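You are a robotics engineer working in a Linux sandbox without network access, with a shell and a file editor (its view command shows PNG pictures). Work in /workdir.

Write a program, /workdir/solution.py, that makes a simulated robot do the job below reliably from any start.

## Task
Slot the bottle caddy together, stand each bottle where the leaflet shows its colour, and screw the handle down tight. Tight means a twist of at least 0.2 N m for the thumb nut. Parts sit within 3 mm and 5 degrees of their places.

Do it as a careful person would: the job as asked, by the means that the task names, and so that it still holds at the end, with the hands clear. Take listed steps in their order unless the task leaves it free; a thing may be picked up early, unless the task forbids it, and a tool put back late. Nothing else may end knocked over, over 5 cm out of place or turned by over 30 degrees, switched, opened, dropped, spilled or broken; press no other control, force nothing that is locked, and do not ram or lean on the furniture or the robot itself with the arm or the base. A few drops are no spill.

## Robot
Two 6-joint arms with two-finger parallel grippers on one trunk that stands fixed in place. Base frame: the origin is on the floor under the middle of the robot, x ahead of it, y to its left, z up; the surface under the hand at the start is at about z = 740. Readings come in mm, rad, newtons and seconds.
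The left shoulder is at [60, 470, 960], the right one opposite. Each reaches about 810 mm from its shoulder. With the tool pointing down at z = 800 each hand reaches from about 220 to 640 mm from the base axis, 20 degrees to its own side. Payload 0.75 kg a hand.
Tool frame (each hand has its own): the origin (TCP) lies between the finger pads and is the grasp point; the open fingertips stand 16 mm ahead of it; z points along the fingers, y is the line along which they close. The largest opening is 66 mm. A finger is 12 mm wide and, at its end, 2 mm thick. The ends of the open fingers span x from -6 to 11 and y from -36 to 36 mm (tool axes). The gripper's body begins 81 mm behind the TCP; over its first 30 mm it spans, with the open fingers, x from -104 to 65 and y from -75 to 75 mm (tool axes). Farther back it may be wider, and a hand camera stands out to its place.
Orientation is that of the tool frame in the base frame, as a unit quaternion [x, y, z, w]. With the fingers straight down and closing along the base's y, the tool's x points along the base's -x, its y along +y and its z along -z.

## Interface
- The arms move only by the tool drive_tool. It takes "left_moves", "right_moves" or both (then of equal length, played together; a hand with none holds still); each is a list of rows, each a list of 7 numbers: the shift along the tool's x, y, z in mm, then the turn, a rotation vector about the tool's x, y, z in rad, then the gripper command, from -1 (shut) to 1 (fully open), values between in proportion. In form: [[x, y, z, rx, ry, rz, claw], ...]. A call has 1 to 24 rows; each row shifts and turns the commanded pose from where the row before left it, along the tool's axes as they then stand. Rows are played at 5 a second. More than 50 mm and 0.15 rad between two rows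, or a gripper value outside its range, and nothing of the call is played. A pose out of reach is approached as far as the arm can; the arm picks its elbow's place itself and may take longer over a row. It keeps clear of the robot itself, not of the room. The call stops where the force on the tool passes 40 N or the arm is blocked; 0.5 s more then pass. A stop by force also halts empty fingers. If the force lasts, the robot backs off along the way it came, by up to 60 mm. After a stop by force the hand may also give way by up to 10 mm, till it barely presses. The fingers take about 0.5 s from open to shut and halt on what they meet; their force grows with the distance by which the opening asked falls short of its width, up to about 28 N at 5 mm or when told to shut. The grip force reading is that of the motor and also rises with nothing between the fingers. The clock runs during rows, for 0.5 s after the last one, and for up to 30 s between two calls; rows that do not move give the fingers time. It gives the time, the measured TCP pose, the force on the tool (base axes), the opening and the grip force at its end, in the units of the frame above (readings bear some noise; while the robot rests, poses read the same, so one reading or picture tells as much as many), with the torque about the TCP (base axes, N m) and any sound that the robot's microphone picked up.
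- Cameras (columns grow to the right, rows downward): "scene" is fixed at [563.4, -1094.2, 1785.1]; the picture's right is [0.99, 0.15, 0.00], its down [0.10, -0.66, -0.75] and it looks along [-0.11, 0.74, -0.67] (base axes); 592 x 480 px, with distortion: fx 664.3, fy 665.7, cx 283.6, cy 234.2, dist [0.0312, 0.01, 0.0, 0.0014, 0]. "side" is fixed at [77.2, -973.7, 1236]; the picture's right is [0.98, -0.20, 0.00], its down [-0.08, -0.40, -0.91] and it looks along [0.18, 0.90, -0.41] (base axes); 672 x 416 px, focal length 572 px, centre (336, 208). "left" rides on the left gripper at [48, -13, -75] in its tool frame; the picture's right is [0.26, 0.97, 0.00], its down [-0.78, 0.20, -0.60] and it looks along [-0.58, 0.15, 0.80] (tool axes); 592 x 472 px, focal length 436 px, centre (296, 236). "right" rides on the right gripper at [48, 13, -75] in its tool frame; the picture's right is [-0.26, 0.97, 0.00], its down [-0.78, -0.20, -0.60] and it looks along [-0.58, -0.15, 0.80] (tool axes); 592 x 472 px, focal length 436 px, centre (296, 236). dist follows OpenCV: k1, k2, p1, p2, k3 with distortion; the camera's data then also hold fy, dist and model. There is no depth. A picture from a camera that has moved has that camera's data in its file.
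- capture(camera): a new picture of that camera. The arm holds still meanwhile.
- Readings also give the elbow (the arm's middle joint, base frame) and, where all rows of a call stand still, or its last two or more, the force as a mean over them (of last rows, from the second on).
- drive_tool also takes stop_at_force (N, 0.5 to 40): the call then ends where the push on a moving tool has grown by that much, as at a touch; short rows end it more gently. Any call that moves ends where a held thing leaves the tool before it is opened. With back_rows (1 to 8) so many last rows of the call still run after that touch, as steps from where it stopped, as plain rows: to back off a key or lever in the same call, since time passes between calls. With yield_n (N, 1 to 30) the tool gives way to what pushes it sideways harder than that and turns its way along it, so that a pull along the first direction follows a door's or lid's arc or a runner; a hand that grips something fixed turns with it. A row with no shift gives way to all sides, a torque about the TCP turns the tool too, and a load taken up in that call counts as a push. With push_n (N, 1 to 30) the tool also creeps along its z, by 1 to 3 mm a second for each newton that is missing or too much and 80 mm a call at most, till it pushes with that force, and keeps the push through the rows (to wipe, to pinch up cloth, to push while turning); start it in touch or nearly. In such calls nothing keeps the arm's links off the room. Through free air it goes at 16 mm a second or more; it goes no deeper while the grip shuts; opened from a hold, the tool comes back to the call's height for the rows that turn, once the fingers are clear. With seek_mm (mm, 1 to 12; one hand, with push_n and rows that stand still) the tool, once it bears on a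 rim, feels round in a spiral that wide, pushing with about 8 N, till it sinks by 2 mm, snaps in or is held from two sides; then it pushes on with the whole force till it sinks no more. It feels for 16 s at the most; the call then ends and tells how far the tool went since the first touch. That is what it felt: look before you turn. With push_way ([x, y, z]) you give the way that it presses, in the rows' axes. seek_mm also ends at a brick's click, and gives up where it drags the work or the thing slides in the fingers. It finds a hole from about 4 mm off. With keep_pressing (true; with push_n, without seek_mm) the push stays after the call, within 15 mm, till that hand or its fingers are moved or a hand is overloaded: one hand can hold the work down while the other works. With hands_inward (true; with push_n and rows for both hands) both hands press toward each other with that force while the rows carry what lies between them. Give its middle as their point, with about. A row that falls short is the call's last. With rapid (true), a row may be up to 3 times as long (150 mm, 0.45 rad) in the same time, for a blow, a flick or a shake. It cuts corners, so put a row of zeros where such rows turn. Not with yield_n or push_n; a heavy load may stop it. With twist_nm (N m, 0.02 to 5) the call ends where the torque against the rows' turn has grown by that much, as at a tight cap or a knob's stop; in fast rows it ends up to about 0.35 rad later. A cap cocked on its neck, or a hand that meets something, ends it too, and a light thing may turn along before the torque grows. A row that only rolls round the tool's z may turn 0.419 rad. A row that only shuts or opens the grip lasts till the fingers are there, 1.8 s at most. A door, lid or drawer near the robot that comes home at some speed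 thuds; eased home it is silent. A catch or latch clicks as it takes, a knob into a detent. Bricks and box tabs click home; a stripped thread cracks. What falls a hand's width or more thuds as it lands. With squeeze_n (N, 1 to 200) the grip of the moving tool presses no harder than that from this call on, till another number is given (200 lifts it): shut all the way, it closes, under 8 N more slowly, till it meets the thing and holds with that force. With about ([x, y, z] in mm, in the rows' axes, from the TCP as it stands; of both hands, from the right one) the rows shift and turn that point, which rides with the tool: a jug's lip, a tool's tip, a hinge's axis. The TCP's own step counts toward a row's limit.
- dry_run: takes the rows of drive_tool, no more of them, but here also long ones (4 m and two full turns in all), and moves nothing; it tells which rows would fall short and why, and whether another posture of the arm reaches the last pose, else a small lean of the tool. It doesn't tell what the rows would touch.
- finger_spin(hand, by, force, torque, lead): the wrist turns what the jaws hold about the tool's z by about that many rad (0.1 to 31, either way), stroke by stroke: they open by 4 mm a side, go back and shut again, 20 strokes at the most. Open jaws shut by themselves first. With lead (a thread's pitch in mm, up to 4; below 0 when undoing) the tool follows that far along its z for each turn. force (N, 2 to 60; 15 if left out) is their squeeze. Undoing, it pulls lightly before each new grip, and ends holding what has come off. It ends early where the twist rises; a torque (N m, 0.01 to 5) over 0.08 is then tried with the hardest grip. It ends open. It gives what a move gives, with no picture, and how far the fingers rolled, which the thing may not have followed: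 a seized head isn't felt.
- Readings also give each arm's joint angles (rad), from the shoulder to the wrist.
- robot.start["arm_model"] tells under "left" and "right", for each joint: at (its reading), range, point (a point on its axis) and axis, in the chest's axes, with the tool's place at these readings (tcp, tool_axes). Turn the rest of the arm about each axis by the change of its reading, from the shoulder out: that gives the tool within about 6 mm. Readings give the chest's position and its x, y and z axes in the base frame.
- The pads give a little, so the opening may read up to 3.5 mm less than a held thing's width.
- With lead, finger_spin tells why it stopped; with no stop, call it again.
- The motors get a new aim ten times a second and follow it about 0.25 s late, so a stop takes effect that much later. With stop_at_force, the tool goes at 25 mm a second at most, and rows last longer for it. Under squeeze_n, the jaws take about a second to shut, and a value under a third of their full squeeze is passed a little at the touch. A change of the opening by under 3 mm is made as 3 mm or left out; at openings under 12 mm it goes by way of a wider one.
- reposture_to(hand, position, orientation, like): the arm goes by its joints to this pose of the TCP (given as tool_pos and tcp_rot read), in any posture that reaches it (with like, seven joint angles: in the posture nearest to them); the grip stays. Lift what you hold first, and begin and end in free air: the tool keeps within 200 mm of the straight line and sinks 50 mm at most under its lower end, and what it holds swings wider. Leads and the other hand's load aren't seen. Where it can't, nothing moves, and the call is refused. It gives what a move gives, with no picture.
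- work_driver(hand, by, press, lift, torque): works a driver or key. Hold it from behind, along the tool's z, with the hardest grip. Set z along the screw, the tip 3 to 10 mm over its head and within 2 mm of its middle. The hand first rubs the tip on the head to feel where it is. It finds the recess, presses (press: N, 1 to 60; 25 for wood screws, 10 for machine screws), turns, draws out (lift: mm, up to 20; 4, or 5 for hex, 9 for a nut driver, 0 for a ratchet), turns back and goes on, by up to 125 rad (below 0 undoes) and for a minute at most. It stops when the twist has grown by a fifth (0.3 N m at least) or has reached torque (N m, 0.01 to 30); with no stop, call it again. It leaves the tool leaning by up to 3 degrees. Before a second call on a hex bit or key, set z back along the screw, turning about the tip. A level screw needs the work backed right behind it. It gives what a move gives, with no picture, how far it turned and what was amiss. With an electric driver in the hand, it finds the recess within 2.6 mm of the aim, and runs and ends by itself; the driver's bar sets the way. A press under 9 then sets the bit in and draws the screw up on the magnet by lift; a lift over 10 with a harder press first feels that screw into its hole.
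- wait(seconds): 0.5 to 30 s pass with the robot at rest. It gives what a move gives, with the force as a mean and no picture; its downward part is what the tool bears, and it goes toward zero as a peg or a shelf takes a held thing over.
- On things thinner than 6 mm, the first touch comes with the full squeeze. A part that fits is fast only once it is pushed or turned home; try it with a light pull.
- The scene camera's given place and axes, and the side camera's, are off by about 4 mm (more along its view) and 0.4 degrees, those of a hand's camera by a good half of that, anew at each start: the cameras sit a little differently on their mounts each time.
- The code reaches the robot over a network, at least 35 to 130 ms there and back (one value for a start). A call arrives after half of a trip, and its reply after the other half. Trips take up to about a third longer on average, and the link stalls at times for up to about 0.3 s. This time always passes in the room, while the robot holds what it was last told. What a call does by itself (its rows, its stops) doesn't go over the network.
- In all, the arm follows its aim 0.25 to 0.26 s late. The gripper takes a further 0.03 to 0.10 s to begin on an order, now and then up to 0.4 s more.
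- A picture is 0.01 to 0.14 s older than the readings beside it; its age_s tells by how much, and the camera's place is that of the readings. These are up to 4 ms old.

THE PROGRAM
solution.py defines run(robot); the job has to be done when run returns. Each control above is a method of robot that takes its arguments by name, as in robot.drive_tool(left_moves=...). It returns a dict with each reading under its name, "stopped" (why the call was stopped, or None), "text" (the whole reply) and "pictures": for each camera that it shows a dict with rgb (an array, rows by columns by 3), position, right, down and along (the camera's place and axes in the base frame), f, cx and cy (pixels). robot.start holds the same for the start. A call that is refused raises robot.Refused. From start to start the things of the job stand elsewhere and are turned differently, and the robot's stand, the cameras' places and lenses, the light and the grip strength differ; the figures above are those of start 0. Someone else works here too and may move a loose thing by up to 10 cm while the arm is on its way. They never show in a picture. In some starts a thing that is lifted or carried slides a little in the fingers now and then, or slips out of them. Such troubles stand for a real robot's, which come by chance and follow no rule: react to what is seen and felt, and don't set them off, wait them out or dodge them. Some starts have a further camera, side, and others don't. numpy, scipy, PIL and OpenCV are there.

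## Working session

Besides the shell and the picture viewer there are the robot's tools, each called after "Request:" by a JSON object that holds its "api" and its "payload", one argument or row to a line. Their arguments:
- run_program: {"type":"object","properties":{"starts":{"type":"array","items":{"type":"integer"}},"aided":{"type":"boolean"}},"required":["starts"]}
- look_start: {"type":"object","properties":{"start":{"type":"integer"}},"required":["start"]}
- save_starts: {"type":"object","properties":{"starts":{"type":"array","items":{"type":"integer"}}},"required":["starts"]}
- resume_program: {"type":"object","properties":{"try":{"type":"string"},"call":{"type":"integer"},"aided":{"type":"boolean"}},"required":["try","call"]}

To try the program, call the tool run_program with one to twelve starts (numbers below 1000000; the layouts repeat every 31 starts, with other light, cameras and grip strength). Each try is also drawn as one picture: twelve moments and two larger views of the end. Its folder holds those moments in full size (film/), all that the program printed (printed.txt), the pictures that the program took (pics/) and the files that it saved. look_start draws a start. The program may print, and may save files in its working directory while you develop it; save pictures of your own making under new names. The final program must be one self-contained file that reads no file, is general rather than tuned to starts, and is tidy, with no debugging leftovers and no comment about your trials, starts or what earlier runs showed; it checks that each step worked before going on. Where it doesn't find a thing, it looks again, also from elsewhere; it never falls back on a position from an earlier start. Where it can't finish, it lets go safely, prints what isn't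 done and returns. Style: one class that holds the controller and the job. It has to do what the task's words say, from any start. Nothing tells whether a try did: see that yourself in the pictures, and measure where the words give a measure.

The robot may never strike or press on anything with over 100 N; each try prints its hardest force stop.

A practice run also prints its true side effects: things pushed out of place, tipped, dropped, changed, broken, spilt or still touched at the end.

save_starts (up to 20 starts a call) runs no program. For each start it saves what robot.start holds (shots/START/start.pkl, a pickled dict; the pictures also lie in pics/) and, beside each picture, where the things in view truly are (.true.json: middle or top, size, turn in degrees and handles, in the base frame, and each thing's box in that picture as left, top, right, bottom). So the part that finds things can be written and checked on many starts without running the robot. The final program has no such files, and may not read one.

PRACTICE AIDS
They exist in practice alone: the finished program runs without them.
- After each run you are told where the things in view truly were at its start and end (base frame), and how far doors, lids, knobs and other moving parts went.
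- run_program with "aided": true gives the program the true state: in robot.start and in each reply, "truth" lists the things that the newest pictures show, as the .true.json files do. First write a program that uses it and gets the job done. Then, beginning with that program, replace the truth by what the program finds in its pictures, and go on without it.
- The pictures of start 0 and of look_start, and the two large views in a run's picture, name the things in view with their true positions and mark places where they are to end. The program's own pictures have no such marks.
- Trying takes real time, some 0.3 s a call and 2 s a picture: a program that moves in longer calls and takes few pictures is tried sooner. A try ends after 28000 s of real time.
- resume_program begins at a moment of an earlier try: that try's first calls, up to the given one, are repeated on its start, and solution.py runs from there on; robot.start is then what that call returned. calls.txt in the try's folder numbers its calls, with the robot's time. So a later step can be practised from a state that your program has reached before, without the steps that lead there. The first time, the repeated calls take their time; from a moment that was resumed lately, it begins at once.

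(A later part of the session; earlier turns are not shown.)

```bash
cd /workdir && cat src/g_choosing.py && cat src/a_geometry.py
```

```text
    # ------------------------------------------------------------ choosing grips and places

    def make_seats(self):
        """The places in the caddy, in the leaflet's order."""
        cells = [pose(x, y, FLOOR) for y in (CELL / 2, -CELL / 2) for x in (-CELL, 0, CELL)]
        places = {"middle": [pose(z=FLOOR)], "side": [pose(0, side * CELL, FLOOR) for side in (-1, 1)],
                  "cross": [pose(side * CELL / 2, 0, FLOOR, np.pi / 2) for side in (-1, 1)],
                  **{kind: [cell for cell, shown in zip(cells, self.cells) if shown == paint]
                     for kind, paint in BOTTLES.items()},
                  "handle": [pose(z=WALL_TOP)],
                  "nut": [pose(end * STUD_X, 0, THREAD_TOP) for end in (-1, 1)]}
        seats, parts = [], [(self.frame.shape, np.eye(4), 0)]
        for kind in places:
            for local in places[kind]:
                how, others = HANDLING[kind], parts + [(shape_of(kind), at, 0) for at in places[kind] if at is not local]
                seat = seat_for(kind, self.frame, local, how.entry, how.stops)
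                seat.costs = np.where(grips(kind).rough[:, None], np.inf, seat.costs + crampedness(kind, local, others))
                seats.append(seat)
            parts += [(shape_of(kind), at, 0) for at in places[kind]]
        return seats

    def loose(self, *kinds):
        return [thing for thing in self.known(*kinds) if all(seat.thing is not thing for seat in self.seats)]

    def at_seat(self, thing, seat):
        return (np.abs(self.where(thing) - self.where(seat))[:3, 3] < (15, 15, 60)).all()

    def nearer(self, thing):
        return min(HANDS, key=lambda hand: outreach(self.arms[hand].root, self.where(thing)))

    def ease(self, kind, places, seat=None):
        """The least cost, for each hand and grip, of taking a thing from some poses or of seating it there."""
        rise, costs = (seat.entry, seat.costs) if seat else (HANDLING[kind].lift, 0)
        return np.stack([(efforts(self.arms[hand], kind, places, rise, seat is not None) + costs).min(2)
                         for hand in HANDS], 1)

    def stance(self, hand, kind, tool, leaving, free, obstacles, limit):
        """What it costs, up to limit, to be at a tool pose, at one with the fingers free, and at some with the thing."""
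        how, root = HANDLING[kind], self.arms[hand].root
        stages = [(tool, how.opening), (free, how.opening), *((at, how.width) for at in leaving)]
        postures = [inverse(root, at) for at, _ in stages]
        wrists = np.array([tool, stages[-1][0]]) @ [0, 0, -HAND, 1]
        cost, gap = strain(root, wrists[:, :3]).sum() + max(map(awkwardness, postures)), 25
        cost += sum(4 for side, snag in self.snags if side == hand and stride(snag, tool) < 100)
        for q, (_, width) in zip(postures, stages):
            if cost + tightness(gap) < limit:
                gap = self.room(hand, q, obstacles, gap, width)
        return cost + tightness(gap)

    def ways(self, hand, thing, grip, seat, limit, since=None, spare=0.0):
        """The costs, under limit, and turns in which to take a thing or to put it in a seat, the best first.

        Those are left out that cost more than spare over the best; rolling the wrist from the pose since costs too.
        """
        at, arm, kind = self.where(seat or thing), self.arms[hand], thing.kind
        ways, turns, obstacles, held = [], grips(kind).turns, self.obstacles([thing]), squared(kind, grip)
        tools = at @ turns @ (held if seat else grip)
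        extras = np.full(len(tools), np.inf if lies(at) else overload(arm, kind, at, seat is not None))
        if not seat and not thing.parent and extras[0]:
            extras += tightness(clearance([(shape_of(kind), place) for place in lifting(arm, thing, at)[1:]], obstacles, 25))
        if since is not None:
            extras += [0.15 * (inverse(arm.root, tool)[5] - inverse(arm.root, since)[5]) ** 2 for tool in tools]
        bounds = extras + strain(arm.root, (tools @ [0, 0, -HAND, 1])[:, :3])
        for index in np.argsort(bounds):
            if bounds[index] < limit:
                tool = tools[index]
                if seat:
                    leaving, free = [raised(tool, seat.entry / 2), raised(tool, seat.entry)], raised(tool, RETREAT)
                else:
                    leaving, free = lifting(arm, thing, tool), tool @ pose(z=-HANDLING[kind].back)
                cost = extras[index] + self.stance(hand, kind, tool, leaving, free, obstacles, limit - extras[index])
                if cost < limit and not seat and held is not grip:
                    cost += (10 - clearance([(shape_of(kind), tool @ inv(held))], obstacles, 10)) / 4
                if cost < limit:
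                    ways.append((cost, turns[index]))
                    limit = min(limit, cost - 0.1 + spare)
        return sorted(ways, key=lambda way: way[0])

    def taking(self, thing):
        """What it costs to take a thing from among the others, for each hand and grip."""
        return np.array([[min((cost for cost, _ in self.ways(hand, thing, grip, None, 25)), default=np.inf)
                          for grip in grips(thing.kind).tools] for hand in HANDS])

    def choose(self, things, seat, limit=45.0):
        """The best thing, hand and grip for a seat, or None."""
        kind, best, options = seat.kind, None, []
        costs, there = grips(kind).costs, self.ease(kind, self.where(seat), seat)[0]
        for thing in things:
            bounds = there + self.ease(kind, self.where(thing))[0]
            options += [(bound, thing, *index) for index, bound in np.ndenumerate(bounds)]
        for bound, thing, side, index in sorted(options, key=lambda option: option[0]):
            hand, grip = HANDS[side], grips(kind).tools[index]
            for taking, turn in self.ways(hand, thing, grip, None, limit - there[side, index])[:1] if bound < limit else ():
                since = self.where(thing) @ turn @ grip
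                for setting, _ in self.ways(hand, thing, grip, seat, limit - costs[index] - taking, since)[:1]:
                    limit = costs[index] + taking + setting
                    best = SimpleNamespace(thing=thing, hand=hand, grip=turn @ grip, cost=limit)
        return best

    def choose_rearing(self, thing, limit=60.0):
        """The best hand, tool poses and end pose, in a fallen bottle's own axes, for standing it up, if any."""
        how, at, best = HANDLING[thing.kind], self.where(thing), (None, None, None)
        obstacles = self.obstacles([thing])
        walls = [(shape_of("table"), np.eye(4), -4), *obstacles]
        for slide in (0, 30, 60, 100):
            poses = rearing(at, slide)
            room = clearance([(thing.shape, place) for place in poses[2:]], obstacles, 25)
            base = slide / 20 + min(tightness(room), 30) + max(self.overhang(poses[-1, :3, 3]) + 30, 0) / 5
            for hand, spin, first, last in product(HANDS, range(0, 360, 15), (-120, -90, -60, 60, 90, 120), (0, -25, 25)):
                leans = np.interp(range(len(poses)), (2, len(poses) - 1), (first, last)) * DEG
                tools = poses @ [pose(z=how.pinch) @ pointing(spin * DEG, lean) @ pose(-2) for lean in leans]
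                rolled = np.ptp([inverse(self.arms[hand].root, tool)[5] for tool in tools[::3]])
                cost = base + 20 * tools[0, 2, 1] ** 2 + 2 * rolled ** 2
                for tool, leaving in ((tools[0], []), (tools[-1], list(tools[2:-1]))):
                    if cost < limit:
                        cost += self.stance(hand, thing.kind, tool, leaving, tool @ pose(z=-how.back), walls, limit - cost)
                if cost < limit:
                    best, limit = (hand, inv(at) @ tools, inv(at) @ poses[-1]), cost
        return best

    def overhang(self, points):
        """How far points lie outside the area that is surely table."""
        return (points[..., :2] @ self.table[:, :2].T + self.table[:, 2]).max(-1)

    def spots(self, thing, keep_out):
        """Free places for a thing, on the table or in the stand, and what their crowding and distance cost."""
        if thing.kind in BOARDS:
            slots = self.free([spot_for(thing.kind, self.stand, local) for local in STAND_SLOTS], *BOARDS)
            return np.array([self.where(slot) for slot in slots]), np.zeros(len(slots))
        at = self.where(thing)
        places = (np.arange(220, 720, 20)[:, None] + 1j * np.arange(-600, 600, 20)).reshape(-1, 1)
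        places = level_poses(places, np.exp(1j * np.arange(0, 1 if thing.shape.round else 180, 20) * DEG))
        feet = np.c_[thing.shape.corners, np.ones(len(thing.shape.corners))] @ places.swapaxes(1, 2)
        places = places[self.overhang(feet).max(1) < -25]
        gaps = np.min([ground_gaps(thing.shape, places, shape, other) - allowance
                       for shape, other, allowance in self.obstacles([thing]) + keep_out], 0).clip(0, 80)
        costs = ((80 - gaps) / 25) ** 2 + norm(places[:, :3, 3] - at[:3, 3], axis=1) / 250
        places, costs = list(places[gaps > 15]), list(costs[gaps > 15])
        if thing.kind == "nut" and not self.open_seats("handle"):
            places += [self.where(self.frame) @ pose(x, 0, HANDLE_TOP) for x in range(-70, 71, 35)]
            costs += [6.0] * 5
        return np.array(places), np.array(costs)

    def choose_spot(self, thing, seats, keep_out=()):
        """The plan and the free place to which to take a thing, so that it goes on well to one of some seats."""
        kind, (places, costs), taking = thing.kind, self.spots(thing, list(keep_out)), self.taking(thing)
        parent, best, least = self.stand if kind in BOARDS else None, (None, None), np.inf
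        if len(places):
            seating = np.min([self.ease(kind, self.site @ seat.local, seat) for seat in seats], 0)
            bounds = (costs + (self.ease(kind, places, spot_for(kind, None, None)) + taking).min((1, 2))
                      + (self.ease(kind, places) + seating).min((1, 2)).clip(0, 50))
            for _ in range(25):
                index = bounds.argmin()
                if bounds[index] >= least - 4:
                    break
                spot = spot_for(kind, parent, inv(self.where(parent)) @ places[index])
                plan = self.choose([thing], spot)
                cost = costs[index] + plan.cost + min((self.taking(spot) + seating).min(), 50) if plan else np.inf
                if cost < least:
                    best, least = (plan, spot), cost
                bounds[outreach(places[index], places) < 30] += 100
        return best

    def workplace_costs(self, frames, kinds):
        """What it would cost to fill the open seats of some kinds with the frame at each of some poses."""
        total = np.zeros(len(frames))
        for kind in filter(self.loose, kinds):
            things = self.loose(kind)
            seats = self.open_seats(kind)[:len(things)]
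            there = np.array([np.vstack([self.ease(kind, batch @ seat.local, seat) for batch in np.array_split(frames, 10)])
                              for seat in seats])
            there += 3 * (there - 15).clip(0)
            here = self.ease(kind, [self.where(thing) for thing in things])
            if kind not in ROUND:
                here = np.minimum(here + 25, [self.taking(thing) for thing in things])
            if kind in BOARDS:
                here[:, HANDS.index(OTHER[self.nearer(self.stand)])] = np.inf
            here -= here.min((1, 2), keepdims=True)
            costs = (there + here[:, None, None]).min((3, 4))
            if kind not in BOARDS:
                regripped = 6 + (there.min(3) + here.min(2)[:, None, None]).min(3)
                costs = np.minimum(np.minimum(costs, regripped), HANDLING[kind].relay + there.min((2, 3)))
            total += np.min([costs[order, range(len(seats))].sum(0)
                             for order in permutations(range(len(things)), len(seats))], 0)
        return total

    def berth_gaps(self, thing, frames):
        return ground_gaps(self.frame.shape, frames, thing.shape, self.where(thing))

    def terrain(self):
        """Charts of what it costs to pass a place with the frame, to clear it for work, and to hold a wall there."""
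        frames = level_poses(PLACES, WAYS)
        feet = np.c_[box(-100, 100, -65, 65, 0, 0)[:4], np.ones(4)]
        brink, fixed, clutter, clearing = self.overhang(feet @ frames.swapaxes(1, 2)).max(1).clip(0), 1, 0, 0
        for thing in self.loose("stand", "leaflet", *BOARDS):
            fixed = np.minimum(fixed, self.berth_gaps(thing, frames) / (50 if thing is self.leaflet else 25))
        for thing in self.loose(*ROUND, "handle"):
            gaps, effort = self.berth_gaps(thing, frames), (self.taking(thing) + grips(thing.kind).costs).min()
            cost = min(effort / 2, 21) + (2 if thing.kind == "nut" else 4)
            clutter += cost * ((35 - gaps) / 20).clip(0, 1)
            clearing += cost * ((ELBOW_ROOM + 10 - gaps) / 20).clip(0, 1) * (thing.kind in BOTTLES)
        hazards = brink + (4 - 4 * fixed) ** 2
        clearing += hazards + ((325 - frames[:, 0, 3]).clip(0) / 8) ** 2 + (frames[:, 1, 3] / 70) ** 2
        hazards = np.pad((hazards + clutter).reshape(PLACES.shape)[1:-1, 1:-1], ((1, 1), (1, 1), (0, 0)), constant_values=100)
        holds = [(self.ease("frame", frames @ wall(end)) + grips("frame").costs / 2).min(2).T for end in (1, -1)]
        return SimpleNamespace(hazards=hazards, clearing=clearing.reshape(PLACES.shape),
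                               holds=np.concatenate(np.reshape(holds, (2, 2, *PLACES.shape)), 3))

    def stage_charts(self, terrain):
        """For each stage that is still to do, the charts of doing it where the frame is, and of dragging it first."""
        charts, chart, free = [], 0, terrain.hazards < 80
        for kinds in reversed(STAGES):
            if self.open_seats(*kinds):
                work = np.full(PLACES.shape, np.inf)
                work[free] = self.workplace_costs(level_poses(PLACES[free], WAYS[free]), kinds)
                staying = 1.5 * work.clip(0, 150) + terrain.clearing + chart
                chart = prospects(terrain, staying)
                charts.insert(0, (staying, chart))
        return charts

    def choose_drag(self, end, path, but):
        """The best hand and grip, in the frame's own axes, for a drag, or None."""
        best, limit, obstacles = None, 25.0, self.obstacles([self.frame, *but])
        for hand, turn, index in product(HANDS, grips("frame").turns, np.argsort(grips("frame").costs)):
            grip, cost = wall(end) @ turn @ grips("frame").tools[index], grips("frame").costs[index]
            for at in path[::4]:
                free = at @ grip @ pose(z=-HANDLING["frame"].back)
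                cost += self.stance(hand, "frame", at @ grip, [], free, obstacles, 2 * (limit - cost)) / 2
            if cost < limit:
                best, limit = (hand, grip), cost
        return best
"""Slots the bottle caddy together, fills it as the leaflet shows, and screws the handle down.

The hand cameras match shape models to their pictures. One Kalman filter holds the places of all
things together with the errors of both arms, so that each look improves both. Lengths are in mm.
"""
from contextlib import suppress
from functools import cache
from itertools import permutations, product
from types import SimpleNamespace

import cv2
import numpy as np
from numpy.linalg import inv, norm
from scipy.interpolate import PchipInterpolator
from scipy.ndimage import map_coordinates
from scipy.sparse.csgraph import dijkstra
from scipy.spatial import ConvexHull
from scipy.spatial.transform import Rotation

TABLE = 740.0
HANDS = ("left", "right")
OTHER = {"left": "right", "right": "left"}
SIDE = {"left": 1, "right": -1}
JOINT_SIGNS = {"left": np.array([-1, 1, 1, -1, 1, -1]), "right": np.ones(6)}
UPPER_ARM, ELBOW_BEND, FOREARM, HAND = np.hypot(59.55, 300), np.arctan2(59.55, 300), 300.0, 199.7
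JOINT_LOW = np.array([-2.2, -1.3, 0.42, -2.6, 0.2, -2.96])
JOINT_HIGH = np.array([2.2, 1.2, 2.75, 2.6, 2.14, 2.96])
STIFFNESS = np.array([43.0, 290, 200, 12, 130, 10])
OPENING = 66.0
DEG = np.pi / 180
UP = np.array([0.0, 0, 1])


# ---------------------------------------------------------------- poses and kinematics

def pose(x=0.0, y=0.0, z=0.0, yaw=0.0, pitch=0.0, roll=0.0):
    """The pose at a place, turned about z, then about its own y, then about its own x."""
    (cz, cy, cx), (sz, sy, sx) = np.cos([yaw, pitch, roll]), np.sin([yaw, pitch, roll])
    return np.array([[cz * cy, cz * sy * sx - sz * cx, cz * sy * cx + sz * sx, x],
                     [sz * cy, sz * sy * sx + cz * cx, sz * sy * cx - cz * sx, y],
                     [-sy, cy * sx, cy * cx, z],
                     [0, 0, 0, 1]])


def pose_of(turn, place):
    out = np.eye(4)
    out[:3, :3], out[:3, 3] = turn, place
    return out


def step_pose(step):
    """The pose after a shift step[:3] and a turn by the rotation vector step[3:]."""
    return pose_of(Rotation.from_rotvec(step[3:]).as_matrix(), step[:3])


def step_between(first, second):
    change = inv(first) @ second
    return np.r_[change[:3, 3], Rotation.from_matrix(change[:3, :3]).as_rotvec()]


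def stride(first, second):
    step = step_between(first, second)
    return max(norm(step[:3]), 300 * norm(step[3:]))


def blend(first, second, part):
    return first @ step_pose(step_between(first, second) * part)


def raised(at, height):
    return pose(z=height) @ at


def carry(at, points):
    return np.asarray(points) @ at[:3, :3].T + at[:3, 3]


def heading(at):
    return np.arctan2(at[1, 0], at[0, 0])


def tilt(at):
    return np.arccos(np.clip(at[2, 2], -1, 1))


def lies(at):
    return tilt(at) > 1


def wrap(angle, period=2 * np.pi):
    return (angle + period / 2) % period - period / 2


def unit(vectors):
    return vectors / (norm(vectors, axis=-1, keepdims=True) + 1e-12)


def adjoint(at):
    """Takes a small step in a pose's own axes to a twist about the origin."""
    turn = at[:3, :3]
    return np.block([[turn, np.cross(at[:3, 3], turn.T).T], [np.zeros((3, 3)), turn]])


def pointing(yaw, lean=0.0, roll=0.0):
    """A tool that points down with its camera facing yaw, its fingers leaning that way by lean."""
    return pose(yaw=yaw, pitch=-lean, roll=roll) @ pose(pitch=np.pi)


def shoulder(hand):
    return pose(60, 470 * SIDE[hand], 960)


def links(root, q):
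    """The frame at each joint, from the shoulder at root out, and last the tool."""
    base = root @ pose(yaw=q[0])
    upper = base @ pose(pitch=q[1] + ELBOW_BEND)
    fore = upper @ pose(z=UPPER_ARM, pitch=q[2] - ELBOW_BEND)
    rolled = fore @ pose(z=FOREARM, yaw=q[3])
    wrist = rolled @ pose(pitch=q[4])
    return base, upper, fore, rolled, wrist, wrist @ pose(z=HAND, yaw=q[5])


def forward(root, q):
    return links(root, q)[5]


def joint_twists(root, q):
    frames = links(root, q)
    axes = np.array([frame[:3, axis] for frame, axis in zip(frames, (2, 1, 1, 2, 1, 2))])
    return np.hstack([np.cross([frame[:3, 3] for frame in frames], axes), axes]).T


def inverse(root, tool):
    """Joint angles for a tool pose; beyond reach they stretch the arm toward it."""
    tool = inv(root) @ tool
    wrist = tool[:3, 3] - HAND * tool[:3, 2]
    bend = np.arccos(np.clip((wrist @ wrist - UPPER_ARM ** 2 - FOREARM ** 2) / (2 * UPPER_ARM * FOREARM), -1, 1))
    swing = np.arctan2(wrist[1], wrist[0])
    rise = (np.arctan2(np.hypot(wrist[0], wrist[1]), wrist[2])
            - np.arctan2(FOREARM * np.sin(bend), UPPER_ARM + FOREARM * np.cos(bend)))
    rest = pose(yaw=swing, pitch=rise + bend)[:3, :3].T @ tool[:3, :3]
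    return np.array([swing, rise - ELBOW_BEND, bend + ELBOW_BEND, np.arctan2(rest[1, 2], rest[0, 2]),
                     np.arccos(np.clip(rest[2, 2], -1, 1)), np.arctan2(rest[2, 1], -rest[2, 0])])


def slack(q):
    """How far the joint angles stay inside their working range."""
    return min((q - JOINT_LOW).min(), (JOINT_HIGH - q).min())


def lead(q, way, force=np.zeros(3), load=0.0):
    """How far the joints' commands have to lead for weight, a load's weight, friction and a force of the tool."""
    root = np.eye(4)
    place = forward(root, q)[:3, 3]
    reach, burden = norm(place[:2]), 1 + 0.095 * load
    weight = np.array([0, 0.039 * reach, 9, 0, 0, 0]) * burden
    friction = np.array([1.5, 0.028 * reach * burden, 8, 2, 4, 2.5])
    return (way * friction - weight + joint_twists(root, q).T @ np.r_[force, np.cross(place, force)] / STIFFNESS) / 1000


def outreach(root, at):
    return norm(at[..., :2, 3] - root[:2, 3], axis=-1)


def eased(length):
    """The parts of the way at each row of a move that starts and ends gently, by at most 1 / length a row."""
    count = int(length) + min(3, 1 + int(2 * length))
    speeds = np.minimum(np.minimum(np.arange(1, count + 1), np.arange(count, 0, -1)), 2.5)
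    return np.cumsum(speeds) / speeds.sum()
```

```bash
cd /workdir && cat src/b_shapes.py; grep -n "def strain" -A14 src/*.py | head -60
```

```text
# ---------------------------------------------------------------- shapes

def prism(outline, axis, low, high):
    outline = np.array(outline, float)
    return np.vstack([np.insert(outline, axis, low, 1), np.insert(outline, axis, high, 1)])


def box(x0, x1, y0, y1, z0, z1):
    return prism([(x0, y0), (x1, y0), (x1, y1), (x0, y1)], 2, z0, z1)


def ring(x, y, radius, z, count):
    angle = np.arange(count) * 2 * np.pi / count
    return np.c_[x + radius * np.cos(angle), y + radius * np.sin(angle), np.full(count, z)]


def facets(corners):
    planes = ConvexHull(corners).equations
    return planes[np.unique(planes.round(4) + 0.0, axis=0, return_index=True)[1]]


def depths(planes, points):
    """Signed distance, never too large, from each point to the nearest of some convex pieces."""
    return (planes[:, :, :3] @ points.T + planes[:, :, 3:]).max(1).min(0)


def solid(pieces=(), turned=(), rims=(), step=3.0, grain=11.0):
    """A shape of convex pieces, turned parts (x, y, profile of radius and height) and sharp rims.

    It holds planes for hiding and clearance, samples of its edges and outlines, and skin points.
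    """
    rng = np.random.default_rng(0)
    frusta, outline = [], []
    for x, y, profile in turned:
        for (r0, z0), (r1, z1) in zip(profile, profile[1:]):
            if z1 > z0:
                frusta.append(np.vstack([ring(x, y, r0, z0, 12), ring(x, y, r1, z1, 12)]))
                count = round(np.hypot(r1 - r0, z1 - z0) / step)
                outline += [(x, y, r0 + (r1 - r0) * part, z0 + (z1 - z0) * part, (r0 - r1) / (z1 - z0))
                            for part in (np.arange(count) + 0.5) / max(count, 1)]
    hulls = [*pieces, *frusta]
    planes = [facets(corners) for corners in hulls]
    points, ways = [np.zeros((0, 3))], [np.zeros((0, 3))]
    for corners, faces in zip(pieces, planes):
        on = np.abs(corners @ faces[:, :3].T + faces[:, 3]) < 1e-4
        for i, j in zip(*np.nonzero(np.triu(on.astype(int) @ on.T >= 2, 1))):
            count = int(norm(corners[j] - corners[i]) / step)
            points.append(corners[i] + np.outer(np.arange(count) + 0.5, corners[j] - corners[i]) / max(count, 1))
            ways.append(np.tile(unit(corners[j] - corners[i]), (count, 1)))
    most = max(map(len, planes))
    planes = np.array([np.resize(faces, (most, 4)) for faces in planes])
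    points, ways = np.vstack(points), np.vstack(ways)
    side = unit(np.cross(ways, [0.3, 0.5, 0.81]))
    buried = [depths(planes, points + 0.3 * (side * np.cos(a) + np.cross(ways, side) * np.sin(a))) < 1e-6
              for a in np.arange(0, 360, 10) * DEG]
    sharp = np.mean(buried, 0) < 0.45
    points, ways = points[sharp], ways[sharp]
    for x, y, radius, z in rims:
        circle = ring(x, y, radius, z, max(12, int(2 * np.pi * radius / step)))
        points, ways = np.vstack([points, circle]), np.vstack([ways, unit(np.cross(UP, circle - [x, y, z]))])
    skin = []
    for corners in hulls:
        triangles = corners[ConvexHull(corners).simplices]
        areas = norm(np.cross(triangles[:, 1] - triangles[:, 0], triangles[:, 2] - triangles[:, 0]), axis=1) / 2
        chosen = np.searchsorted(np.cumsum(areas), np.arange(grain ** 2 / 2, areas.sum(), grain ** 2))
        skin.append(np.einsum("nk,nki->ni", rng.dirichlet([1, 1, 1], len(chosen)), triangles[chosen]))
    corners = np.vstack(hulls)
    middle = (corners.min(0) + corners.max(0)) / 2
    skin = rng.permutation(np.vstack(skin))
    return SimpleNamespace(planes=planes, points=points, ways=ways, outline=np.reshape(outline, (-1, 5)), skin=skin,
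                           hulls=hulls, corners=corners, low=corners.min(0), high=corners.max(0), middle=middle,
                           radius=norm(corners - middle, axis=1).max(), paints=[], halo=[], round=not pieces,
                           feelers=np.vstack([skin, corners, points[::max(1, int(grain / step))]]))


def painted(shape, *paints, halo=()):
    """Adds colour probes, each a paint with the heights between which it lies, and points that lack the first."""
    shape.halo = halo
    for name, low, high in paints:
        points = shape.middle + 0.9 * (shape.skin - shape.middle) if shape.radius < 40 else shape.skin
        shape.paints.append((name, points[(points[:, 2] >= low) & (points[:, 2] <= high)][:60]))
    return shape


FEET, FLOOR, CLEAT_TOP, WALL_TOP, THREAD_TOP, STUD_TOP, STUD_X = 3.3, 11.3, 75.8, 165.0, 185.6, 188.0, 111.0
CELL, BOARD_HEIGHT, HANDLE_HEIGHT, NUT_HEIGHT = 68.0, 62.0, 14.5, 14.0
HANDLE_TOP = WALL_TOP + HANDLE_HEIGHT
STAND_PITCH, STAND_FLOOR = 38.0, 8.0
STAND_SLOTS = [pose(0, place * STAND_PITCH, STAND_FLOOR) for place in range(-2, 3)]
BOARDS = ("middle", "side", "cross")
BOTTLES = {"cider": "yellow", "bitter": "red", "ginger": "blue"}
ROUND = (*BOTTLES, "nut")
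# The pose of a bottle that lies on its side, from the point under its middle.
FALLEN = pose(-72, 0, 27.5, pitch=np.pi / 2)
# The caps in the leaflet's view from above, row by row, in the frame of the sheet's lower edge.
DOTS = np.array([(0.5 * up, y, 1 + 0.866 * up) for up in (61, 32) for y in (-99, -128, -157)])


def frame_shape():
    pieces = [box(-117, 117, -82, 82, FEET, FLOOR)]
    gable = [(-82, FLOOR), (82, FLOOR), (82, CLEAT_TOP), (18, WALL_TOP), (-18, WALL_TOP), (-82, CLEAT_TOP)]
    for end in (-1, 1):
        pieces.append(prism(gable, 0, end * 105, end * 117))
        for side, (a, b) in product((-1, 1), ((3.4, CELL - 3.4), (CELL + 3.4, 82))):
            cleat = np.vstack([box(99, 105, a, b, FLOOR, CLEAT_TOP - 4),
                               box(101.1, 105, a + 2.5, b - 2.5, CLEAT_TOP, CLEAT_TOP)[:4]])
            pieces.append(cleat * [end, side, 1])
    studs = [(end * STUD_X, 0, [(2.9, WALL_TOP), (2.9, STUD_TOP - 4), (2.2, STUD_TOP)]) for end in (-1, 1)]
    return painted(solid(pieces, studs, grain=14), ("wood", 0, WALL_TOP))


def board_shape(kind):
    """A board with its origin under its middle. Cross boards are slotted from below, others from above."""
    cross = kind == "cross"
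    half, slots = (81.8, (-CELL, 0, CELL)) if cross else (104.4, (-CELL / 2, CELL / 2))
    cuts = [-half, *(slot + way * 3.65 for slot in slots for way in (-1, 1)), half]
    outlines = [[(a + 2.4, 62), (b - 2.4, 62), (b, 59.3), (b, 30.6), (a, 30.6), (a, 59.3)]
                for a, b in zip(cuts[::2], cuts[1::2])]
    outlines.append([(-half, 30.6), (half, 30.6), (half, 2.6), (half - 2.4, 0), (2.4 - half, 0), (-half, 2.6)])
    pieces = [prism([(x, BOARD_HEIGHT - z if cross else z) for x, z in outline], 1, -3, 3) for outline in outlines]
    return painted(solid(pieces), ({"cross": "brown", "side": "green", "middle": "wood"}[kind], 40, 60))


def stand_shape():
    ribs = [box(-70, 70, k * STAND_PITCH + side * 3.75, k * STAND_PITCH + side * 9.75, STAND_FLOOR, 22)
            for k in range(-2, 3) for side in (-1, 1)]
    return painted(solid([box(-70, 70, -92, 92, 0, STAND_FLOOR), *ribs], grain=25), ("brown", 4, 23))


def bottle_shape(kind):
    core = [(25.5, 0), (27.8, 4), (28, 88), (24, 101), (14.5, 117), (12, 128), (12, 138.4), (14.9, 138.4),
            (13.4, 143.7), (12, 144.9)]
    rims = [(0, 0, 27.9, 3.4), (0, 0, 15, 138.4), (0, 0, 13.5, 143.8), (0, 0, 12.1, 145)]
    shape, heights = solid([], [(0, 0, core)], rims, 2.4, 9), np.r_[4:86:3, 86:126, 126:137:2]
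    glass = PchipInterpolator([4, 84, 92, 98, 104, 110, 116, 122, 128, 137],
                              [27.9, 28.3, 27.2, 26.1, 23, 19.6, 16.2, 14, 13.2, 12.4])
    shape.outline = np.c_[np.zeros((len(heights), 2)), glass(heights), heights, -glass(heights, 1)]
    return painted(shape, (BOTTLES[kind], 139, 146), (kind, 80, 115), halo=ring(0, 0, 27, 141, 12))


@cache
def shape_of(kind):
    if kind in BOTTLES:
        return bottle_shape(kind)
    if kind in BOARDS:
        return board_shape(kind)
    if kind == "handle":
        holes = [(end * STUD_X, 0, 3.7, z) for end in (-1, 1) for z in (0, HANDLE_HEIGHT)]
        halo = np.array(list(product(range(-110, 111, 44), (-30, 30), [7])))
        return painted(solid([box(-124, 124, -12, 12, 0, HANDLE_HEIGHT)], rims=holes), ("wood", 1, 16), halo=halo)
    if kind == "nut":
        rims = [(0, 0, 11.95, NUT_HEIGHT), (0, 0, 3.25, NUT_HEIGHT), (0, 0, 13, 12.8), (0, 0, 13, 5.2)]
        shape = solid([], [(0, 0, [(7, 0), (7, 5.2), (12.9, 5.2), (12.9, 12.8), (11.9, NUT_HEIGHT)])], rims, 1.5, 6)
        shape.outline = shape.outline[shape.outline[:, 4] == 0]
        return painted(shape, ("brass", 5, 15), halo=ring(0, 0, 26, 9, 12))
    if kind == "leaflet":
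        return solid([prism([(0, 0), (150, 263), (153, 261), (3, 0)], 1, -210, 210)], step=6, grain=40)
    if kind == "room":
        housings = [box(-20, 148, side * 382, side * 558, 833, 995) for side in (-1, 1)]
        return solid([box(-200, 175, -800, 800, 500, 835), *housings], step=2000, grain=500)
    if kind == "table":
        return solid([box(0, 1000, -900, 900, 500, TABLE - 4)], step=2000, grain=500)
    if kind == "berth":
        return solid([box(-117, 117, -82, 82, 0, 1)], step=5, grain=9)
    return {"frame": frame_shape, "stand": stand_shape}[kind]()


def joined(parts):
    """One shape of several that have flat faces, each given with its pose."""
    whole = solid([carry(at, hull) for shape, at in parts for hull in shape.hulls], step=4, grain=40)
    whole.paints = [(name, carry(at, points[:20])) for shape, at in parts for name, points in shape.paints]
    return whole


@cache
def finger_shape(side):
    """A finger with its pad in the plane y = 0, and the edges of it that its own camera sees."""
    def section(z, x0, x1, y0, y1):
        return box(x0, x1, side * y0, side * y1, z, z)[:4]
    waist, heel = section(-12, -12, 14, 0, 14), section(-50, -25, 22, 6, 30)
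    shape = solid([np.vstack([section(16, -2, 8.5, 0, 2.5), waist]), np.vstack([waist, heel]),
                   np.vstack([heel, section(-81, -18, 18, 8, 30)])], step=8, grain=12)
    lines = [((8.554, 2.94, 14), (15.853, 18.403, -22), 24), ((-2.246, 0.109, 14), (-17.305, 4.27, -28), 24),
             ((4, -0.087, 15.857), (-3, -0.029, 15.62), 6)]
    shape.marks = np.vstack([np.linspace(a, b, count) for a, b, count in lines]) * [1, side, 1]
    shape.mark_ways = unit(np.vstack([[np.subtract(b, a)] * count for a, b, count in lines]) * [1, side, 1])
    return shape


@cache
def arm_shapes(hand):
    """Upper arm, forearm, wrist and gripper body, in the frames that links() gives."""
    y = -13 * SIDE[hand]
    gripper = [box(-20, 18, -75, 75, -102, -76), box(-26, 22, -26, 26, -150, -102),
               box(-106, -26, -25, 25, -142, -94), box(18, 65, y - 12, y + 12, -94, -71)]
    return [solid(pieces, step=grain, grain=grain) for pieces, grain in (
        ([box(-70, 30, -35, 35, 0, 330)], 60), ([box(-25, 25, -35, 35, -25, 300)], 30),
        ([box(-28, 28, -32, 32, -25, 50)], 20), (gripper, 14))]


def arm_parts(hand, root, q, width):
    """The shapes of an arm with their poses, the two fingers and the gripper's body last."""
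    frames, shapes = links(root, q), arm_shapes(hand)
    fingers = [(finger_shape(side), frames[5] @ pose(y=side * width / 2)) for side in (-1, 1)]
    return [*zip(shapes, (frames[1], frames[2], frames[4])), *fingers, (shapes[3], frames[5])]


def hides(shape, points, eye, margin=-0.08):
    """Which points the shape hides from the eye, all given in the shape's own frame."""
    ray = eye - points
    along = np.clip(((shape.middle - points) * ray).sum(1) / (ray * ray).sum(1), 0, 1)
    hidden = norm(points + along[:, None] * ray - shape.middle, axis=1) < shape.radius + 2
    if hidden.any():
        near = shape.planes[:, :, :3] @ points[hidden].T + shape.planes[:, :, 3:] - margin
        far = (shape.planes[:, :, :3] @ eye + shape.planes[:, :, 3] - margin)[:, :, None]
        crossing = near / (near - far + 1e-12)
        enter = np.where(near > 0, np.where(far > 0, 2, crossing), 0).max(1)
        leave = np.where((far > 0) & (near <= 0), crossing, 1).min(1)
        hidden[hidden] = (enter < leave).any(0)
    return hidden


def distance(shape, at, points, enough):
    """The least distance from points to a shape at a pose, up to enough."""
    local = (points - at[:3, 3]) @ at[:3, :3]
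    bounds = np.maximum(shape.low - local, local - shape.high).max(1)
    close = bounds < max(enough, 0)
    return min(enough, np.maximum(depths(shape.planes, local[close]), bounds[close]).min()) if close.any() else enough


def clearance(parts, obstacles, enough=50.0):
    """The least distance, up to enough, from parts (shape, pose) to obstacles (shape, pose, allowance)."""
    middles = np.array([carry(at, shape.middle) for shape, at in parts])
    radii = np.array([shape.radius for shape, _ in parts])
    feelers = [carry(at, shape.feelers) for shape, at in parts]
    least = enough
    for shape, at, allowance in obstacles:
        local = (middles - at[:3, 3]) @ at[:3, :3]
        gaps = norm(np.maximum(np.maximum(shape.low - local, local - shape.high), 0), axis=1) - radii
        for index in np.nonzero(gaps - allowance < least)[0]:
            gap = distance(shape, at, feelers[index], least + allowance)
            if gap < 20:
                gap = distance(*parts[index], carry(at, shape.corners), gap)
            least = gap - allowance
    return least


src/d_filter.py:73:def strain(root, wrists):
src/d_filter.py-74-    """What the stretch of an arm costs with its wrist at some places."""
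src/d_filter.py-75-    stretch = norm(wrists - root[:3, 3], axis=-1)
src/d_filter.py-76-    return ((stretch - 540).clip(0) / 30) ** 2 + 3 * (stretch - 594).clip(0)
src/d_filter.py-77-
src/d_filter.py-78-
src/d_filter.py-79-def overload(arm, kind, places, setting):
src/d_filter.py-80-    """What it costs to take a bottle from some poses beyond where the arm can raise it, or to set it down there."""
src/d_filter.py-81-    excess = (outreach(arm.root, places) - arm.reach).clip(0) * (kind in BOTTLES)
src/d_filter.py-82-    return (excess / 12) ** 2 if setting else excess / 30
src/d_filter.py-83-
src/d_filter.py-84-
src/d_filter.py-85-def efforts(arm, kind, places, rise, setting):
src/d_filter.py-86-    """The strain of holding a thing at each of some poses and higher by rise, with each grip and in each turn."""
src/d_filter.py-87-    tools, places = grips(kind).held if setting else grips(kind).tools, np.reshape(places, (-1, 4, 4))
```

```bash
cd /workdir && cat dev/dbg.py; cat dev/brief.sh; cat dev/lg.sh; cat dev/mk.py
```

```text
import pickle, io, time, zlib, base64, traceback
np.set_printoptions(precision=1, suppress=True, linewidth=200, legacy='1.25')
KINDS = ("frame", "stand", "leaflet", *BOARDS, *BOTTLES, "handle", "nut")
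class Pk(pickle.Pickler):
    def persistent_id(s, o):
        if isinstance(o, SimpleNamespace) and hasattr(o, 'planes'): return [k for k in KINDS if shape_of(k) is o][0]
class Un(pickle.Unpickler):
    def persistent_load(s, k): return shape_of(k)
def freeze(c):
    b = io.BytesIO(); d = {k: v for k, v in vars(c).items() if k in ('rng', 'covariance', 'arms', 'things', 'frame', 'stand', 'leaflet', 'cells', 'table', 'site', 'seats', 'snags', 'venture')}
    d['reading'] = {k: v for k, v in c.reading.items() if k not in ('pictures', 'arm_model', 'truth')}
    Pk(b).dump(d); return zlib.compress(b.getvalue())
def thaw(c, b): vars(c).update(Un(io.BytesIO(zlib.decompress(b))).load())
class Spy:
    def __init__(s, robot):
        s.robot, s.start, s.Refused, s.n, s.out, s.pic, s.truth = robot, robot.start, robot.Refused, 0, open('log.txt', 'w'), None, None
    def say(s, *a): print(f'[{s.n}]', *a, file=s.out, flush=True)
    def __getattr__(s, name):
        def call(**k):
            r = getattr(s.robot, name)(**k); s.n += 1
            if name == 'capture': s.pic = r['pictures'][k['camera']]; s.truth = r.get('truth')
            else:
                h = k.get('hand') or ('left' if 'left_moves' in k else 'right')
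                extra = [l for l in r['text'].split('\n') if not l.startswith(('left_', 'right_', 't:', 'chest', 'left joints', 'right joints', 'stops so', 'stopped in'))]
                s.say('   ', name[:6], h[0], len(k.get(h + '_moves', [])), {a: b for a, b in k.items() if a not in ('left_moves', 'right_moves', 'hand', 'position', 'orientation', 'like')} or '',
                      f"t{r['t']:.0f}", np.array(r[h + '_tool_pos']), 'F', np.array(r[h + '_contact_force']), 'Mz', r[h + '_moment'][2], 'g', r[h + '_grip_force'], 'w', r[h + '_width'], 'STOP ' + str(r['stopped']) if r['stopped'] else '', ' | '.join(extra)[:400])
            return r
        return call
class Debug(Caddy):
    def __init__(s, robot):
        robot = Spy(robot)
        if RESUME: now = robot.start; robot.start = pickle.loads(base64.b64decode(RESUME[0])); robot.n = RESUME[2]
        Caddy.__init__(s, robot)
        if RESUME: thaw(s, base64.b64decode(RESUME[1])); s.reading = {**s.reading, **now}
        s.say = s.robot.say; s.looks = open('looks.pkl', 'wb'); s.count = 0; s.notes = []
        pickle.dump({k: v for k, v in robot.start.items() if k != 'pictures'} | {'pictures': {h: {**p, 'rgb': p['rgb'][:, :, :0]} for h, p in robot.start['pictures'].items() if h in HANDS}}, s.looks)
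    def drive(s, hand, aims, *p, **k):
        q0 = s.joints(hand); ok = Caddy.drive(s, hand, aims, *p, **k); a = s.arms[hand]
        with open('moves.pkl', 'ab') as f: pickle.dump(dict(call=s.robot.n, hand=hand, q0=q0, q=s.joints(hand), cmd=np.array([inverse(shoulder(hand), x) for x in aims]), goal=a.goal, way=a.way, lag=a.lag, held=a.held and a.held.kind, ok=ok, F=s.reading[hand + '_contact_force'], push=s.pushing), f)
        return ok
    pushing = 'claw'
    def follow(s, hand, path, push=None, **k):
        s.pushing = push; r = Caddy.follow(s, hand, path, push, **k); s.pushing = 'claw'; return r
    def snap(s, hand):
        state = freeze(s); v = Caddy.snap(s, hand); p = s.robot.pic
        pickle.dump(dict(hand=hand, call=s.robot.n, state=state, truth=s.robot.truth, pic={**p, 'rgb': cv2.imencode('.png', p['rgb'])[1]}), s.looks); s.looks.flush()
        v.number = s.count; s.count += 1; return v
    def look(s, hand):
        before = {t.slot: s.where(t) for t in s.known()}; s.notes = []; v = Caddy.look(s, hand); held = [a.held for a in s.arms.values() if a.held]
        s.say(f'  look#{v.number} {hand[0]}', ' '.join(s.notes), '| moved', [f"{t.kind[:3]}{step_between(before[t.slot], s.where(t)) * IN_MM}" for t in s.known() if t.slot in before and (t in held or norm(step_between(before[t.slot], s.where(t)) * IN_MM) > 2.5)]); return v
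    def compare(s, v, t, *a, **k):
        r = Caddy.compare(s, v, t, *a, **k)
        if r and (s.last is None or r.fit > s.last.fit): s.last = r
        return r
    last = None
    def study(s, v, t):
        s.last = None; ok = Caddy.study(s, v, t)
        if s.last and (s.last.count > 40 or ok): s.notes.append(f"{'' if ok else '!'}{t.kind[:3]}{100 * s.last.fit:.0f}/{100 * s.last.colour:.0f}")
        return ok
    def misfit(s, t, at):
        r = Caddy.misfit(s, t, at); s.say('  misfit', t.kind, f'h{at[2, 3] - 740:.0f}', np.array(r), f'tilt {tilt(s.where(t)) / DEG:.1f}'); return r
def traced(name):
    def method(s, *a, **k):
        def show(x):
            if hasattr(x, 'grip'): return f"{x.thing.kind}{x.thing.slot} {x.hand} lean{np.degrees(np.arcsin(np.clip(norm(x.grip[:2, 2]), 0, 1))):.0f} cost{x.cost:.0f} at{s.where(x.thing)[:2, 3]}"
            if hasattr(x, 'kind'): return f"{x.kind}{s.where(x)[:3, 3] if x.local is not None else ''}"
            return x if isinstance(x, str) else ''
        s.say(name.upper(), *map(show, a))
        if name in ('recover', 'fill', 'park', 'drag', 'screw', 'deliver', 'make_workplace', 'centre'): open(f'state_{s.robot.n}_{name}.bin', 'wb').write(freeze(s))
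        try: r = getattr(Caddy, name)(s, *a, **k)
        except RuntimeError as e: s.say(name, 'RAISED', e); raise
        if name == 'twist': TW.append(r)
        if r is not None: s.say(name, '->', r)
        return r
    if hasattr(Caddy, name): setattr(Debug, name, method)
for name in ('survey', 'fill', 'park', 'pick', 'deliver', 'drag', 'stand_up', 'find', 'screw', 'make_workplace', 'centre', 'recover', 'twist'): traced(name)
def report(c):
    c.robot.capture(camera='scene'); T = c.robot.truth
    out = []
    for seat in c.seats:
        if seat.thing and seat.kind in BOTTLES:
            e = (seat.thing.local - seat.local)[:2, 3]; x = f'{e[0]:.1f},{e[1]:.1f}'
            if T:
                f = [t for t in T if 'frame' in t['name']][0]; F = pose(*f['centre'][:2], 740, heading(c.where(c.frame)) + wrap(f['yaw'] * DEG - heading(c.where(c.frame)), np.pi))
                d = min(((carry(inv(F), t['centre']) - seat.local[:3, 3])[:2] for t in T if seat.kind in t['name']), key=norm, default=[99, 99]); x += f'|{d[0]:.1f},{d[1]:.1f}'
            out.append(x)
    print('bottles', '  '.join(out), 'twists', TW)
TW = []
def run(robot):
    c = Debug(robot); t0 = time.process_time()
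    try: MAIN(c)
    except Exception as e: t = '/'.join(f'{f.name}:{f.lineno}' for f in traceback.extract_tb(e.__traceback__)[2:] if f.name != 'method') + ' ' + repr(e); print(t); c.say(t)
    finally:
        open('state_end.bin', 'wb').write(freeze(c)); report(c); print('calls', c.robot.n, 'looks', c.count, 'cpu', round(time.process_time() - t0))
MAIN = lambda c: c.work()
RESUME = None
W=150 bash /workdir/dev/lg.sh $1 ${2:-0} 9000 | grep -v "look#" | grep -v "\] [lr] .* w [0-9.]* $" | grep -v -- "-> True" | awk '/misfit/{printf "%s ", $0; next} {print ""; print}' | sed 's/\[[0-9]*\] misfit [a-z]* //g; s/ tilt /t/g' | grep -v '^$' | cut -c1-700 | head -${3:-300}
# lg.sh run [from-call [lines]]
awk -v f=${2:-0} '{n=substr($1,2)+0} n>=f' /workdir/runs/$1*/log.txt | sed 's/ \+/ /g; s/drive_ //; s/\[ /[/g' | cut -c1-${W:-230} | head -${3:-200}
"""mk.py [extra.py ...]: builds solution.py from src plus dev extras"""
import os,sys
src=''.join(open('/workdir/src/'+f).read() for f in sorted(os.listdir('/workdir/src')) if f.endswith('.py'))
for f in sys.argv[1:]: src+='\n\n'+open('/workdir/dev/'+f).read()
compile(src,'solution','exec');open('/workdir/solution.py','w').write(src);print(len(src.splitlines()),'lines')
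```

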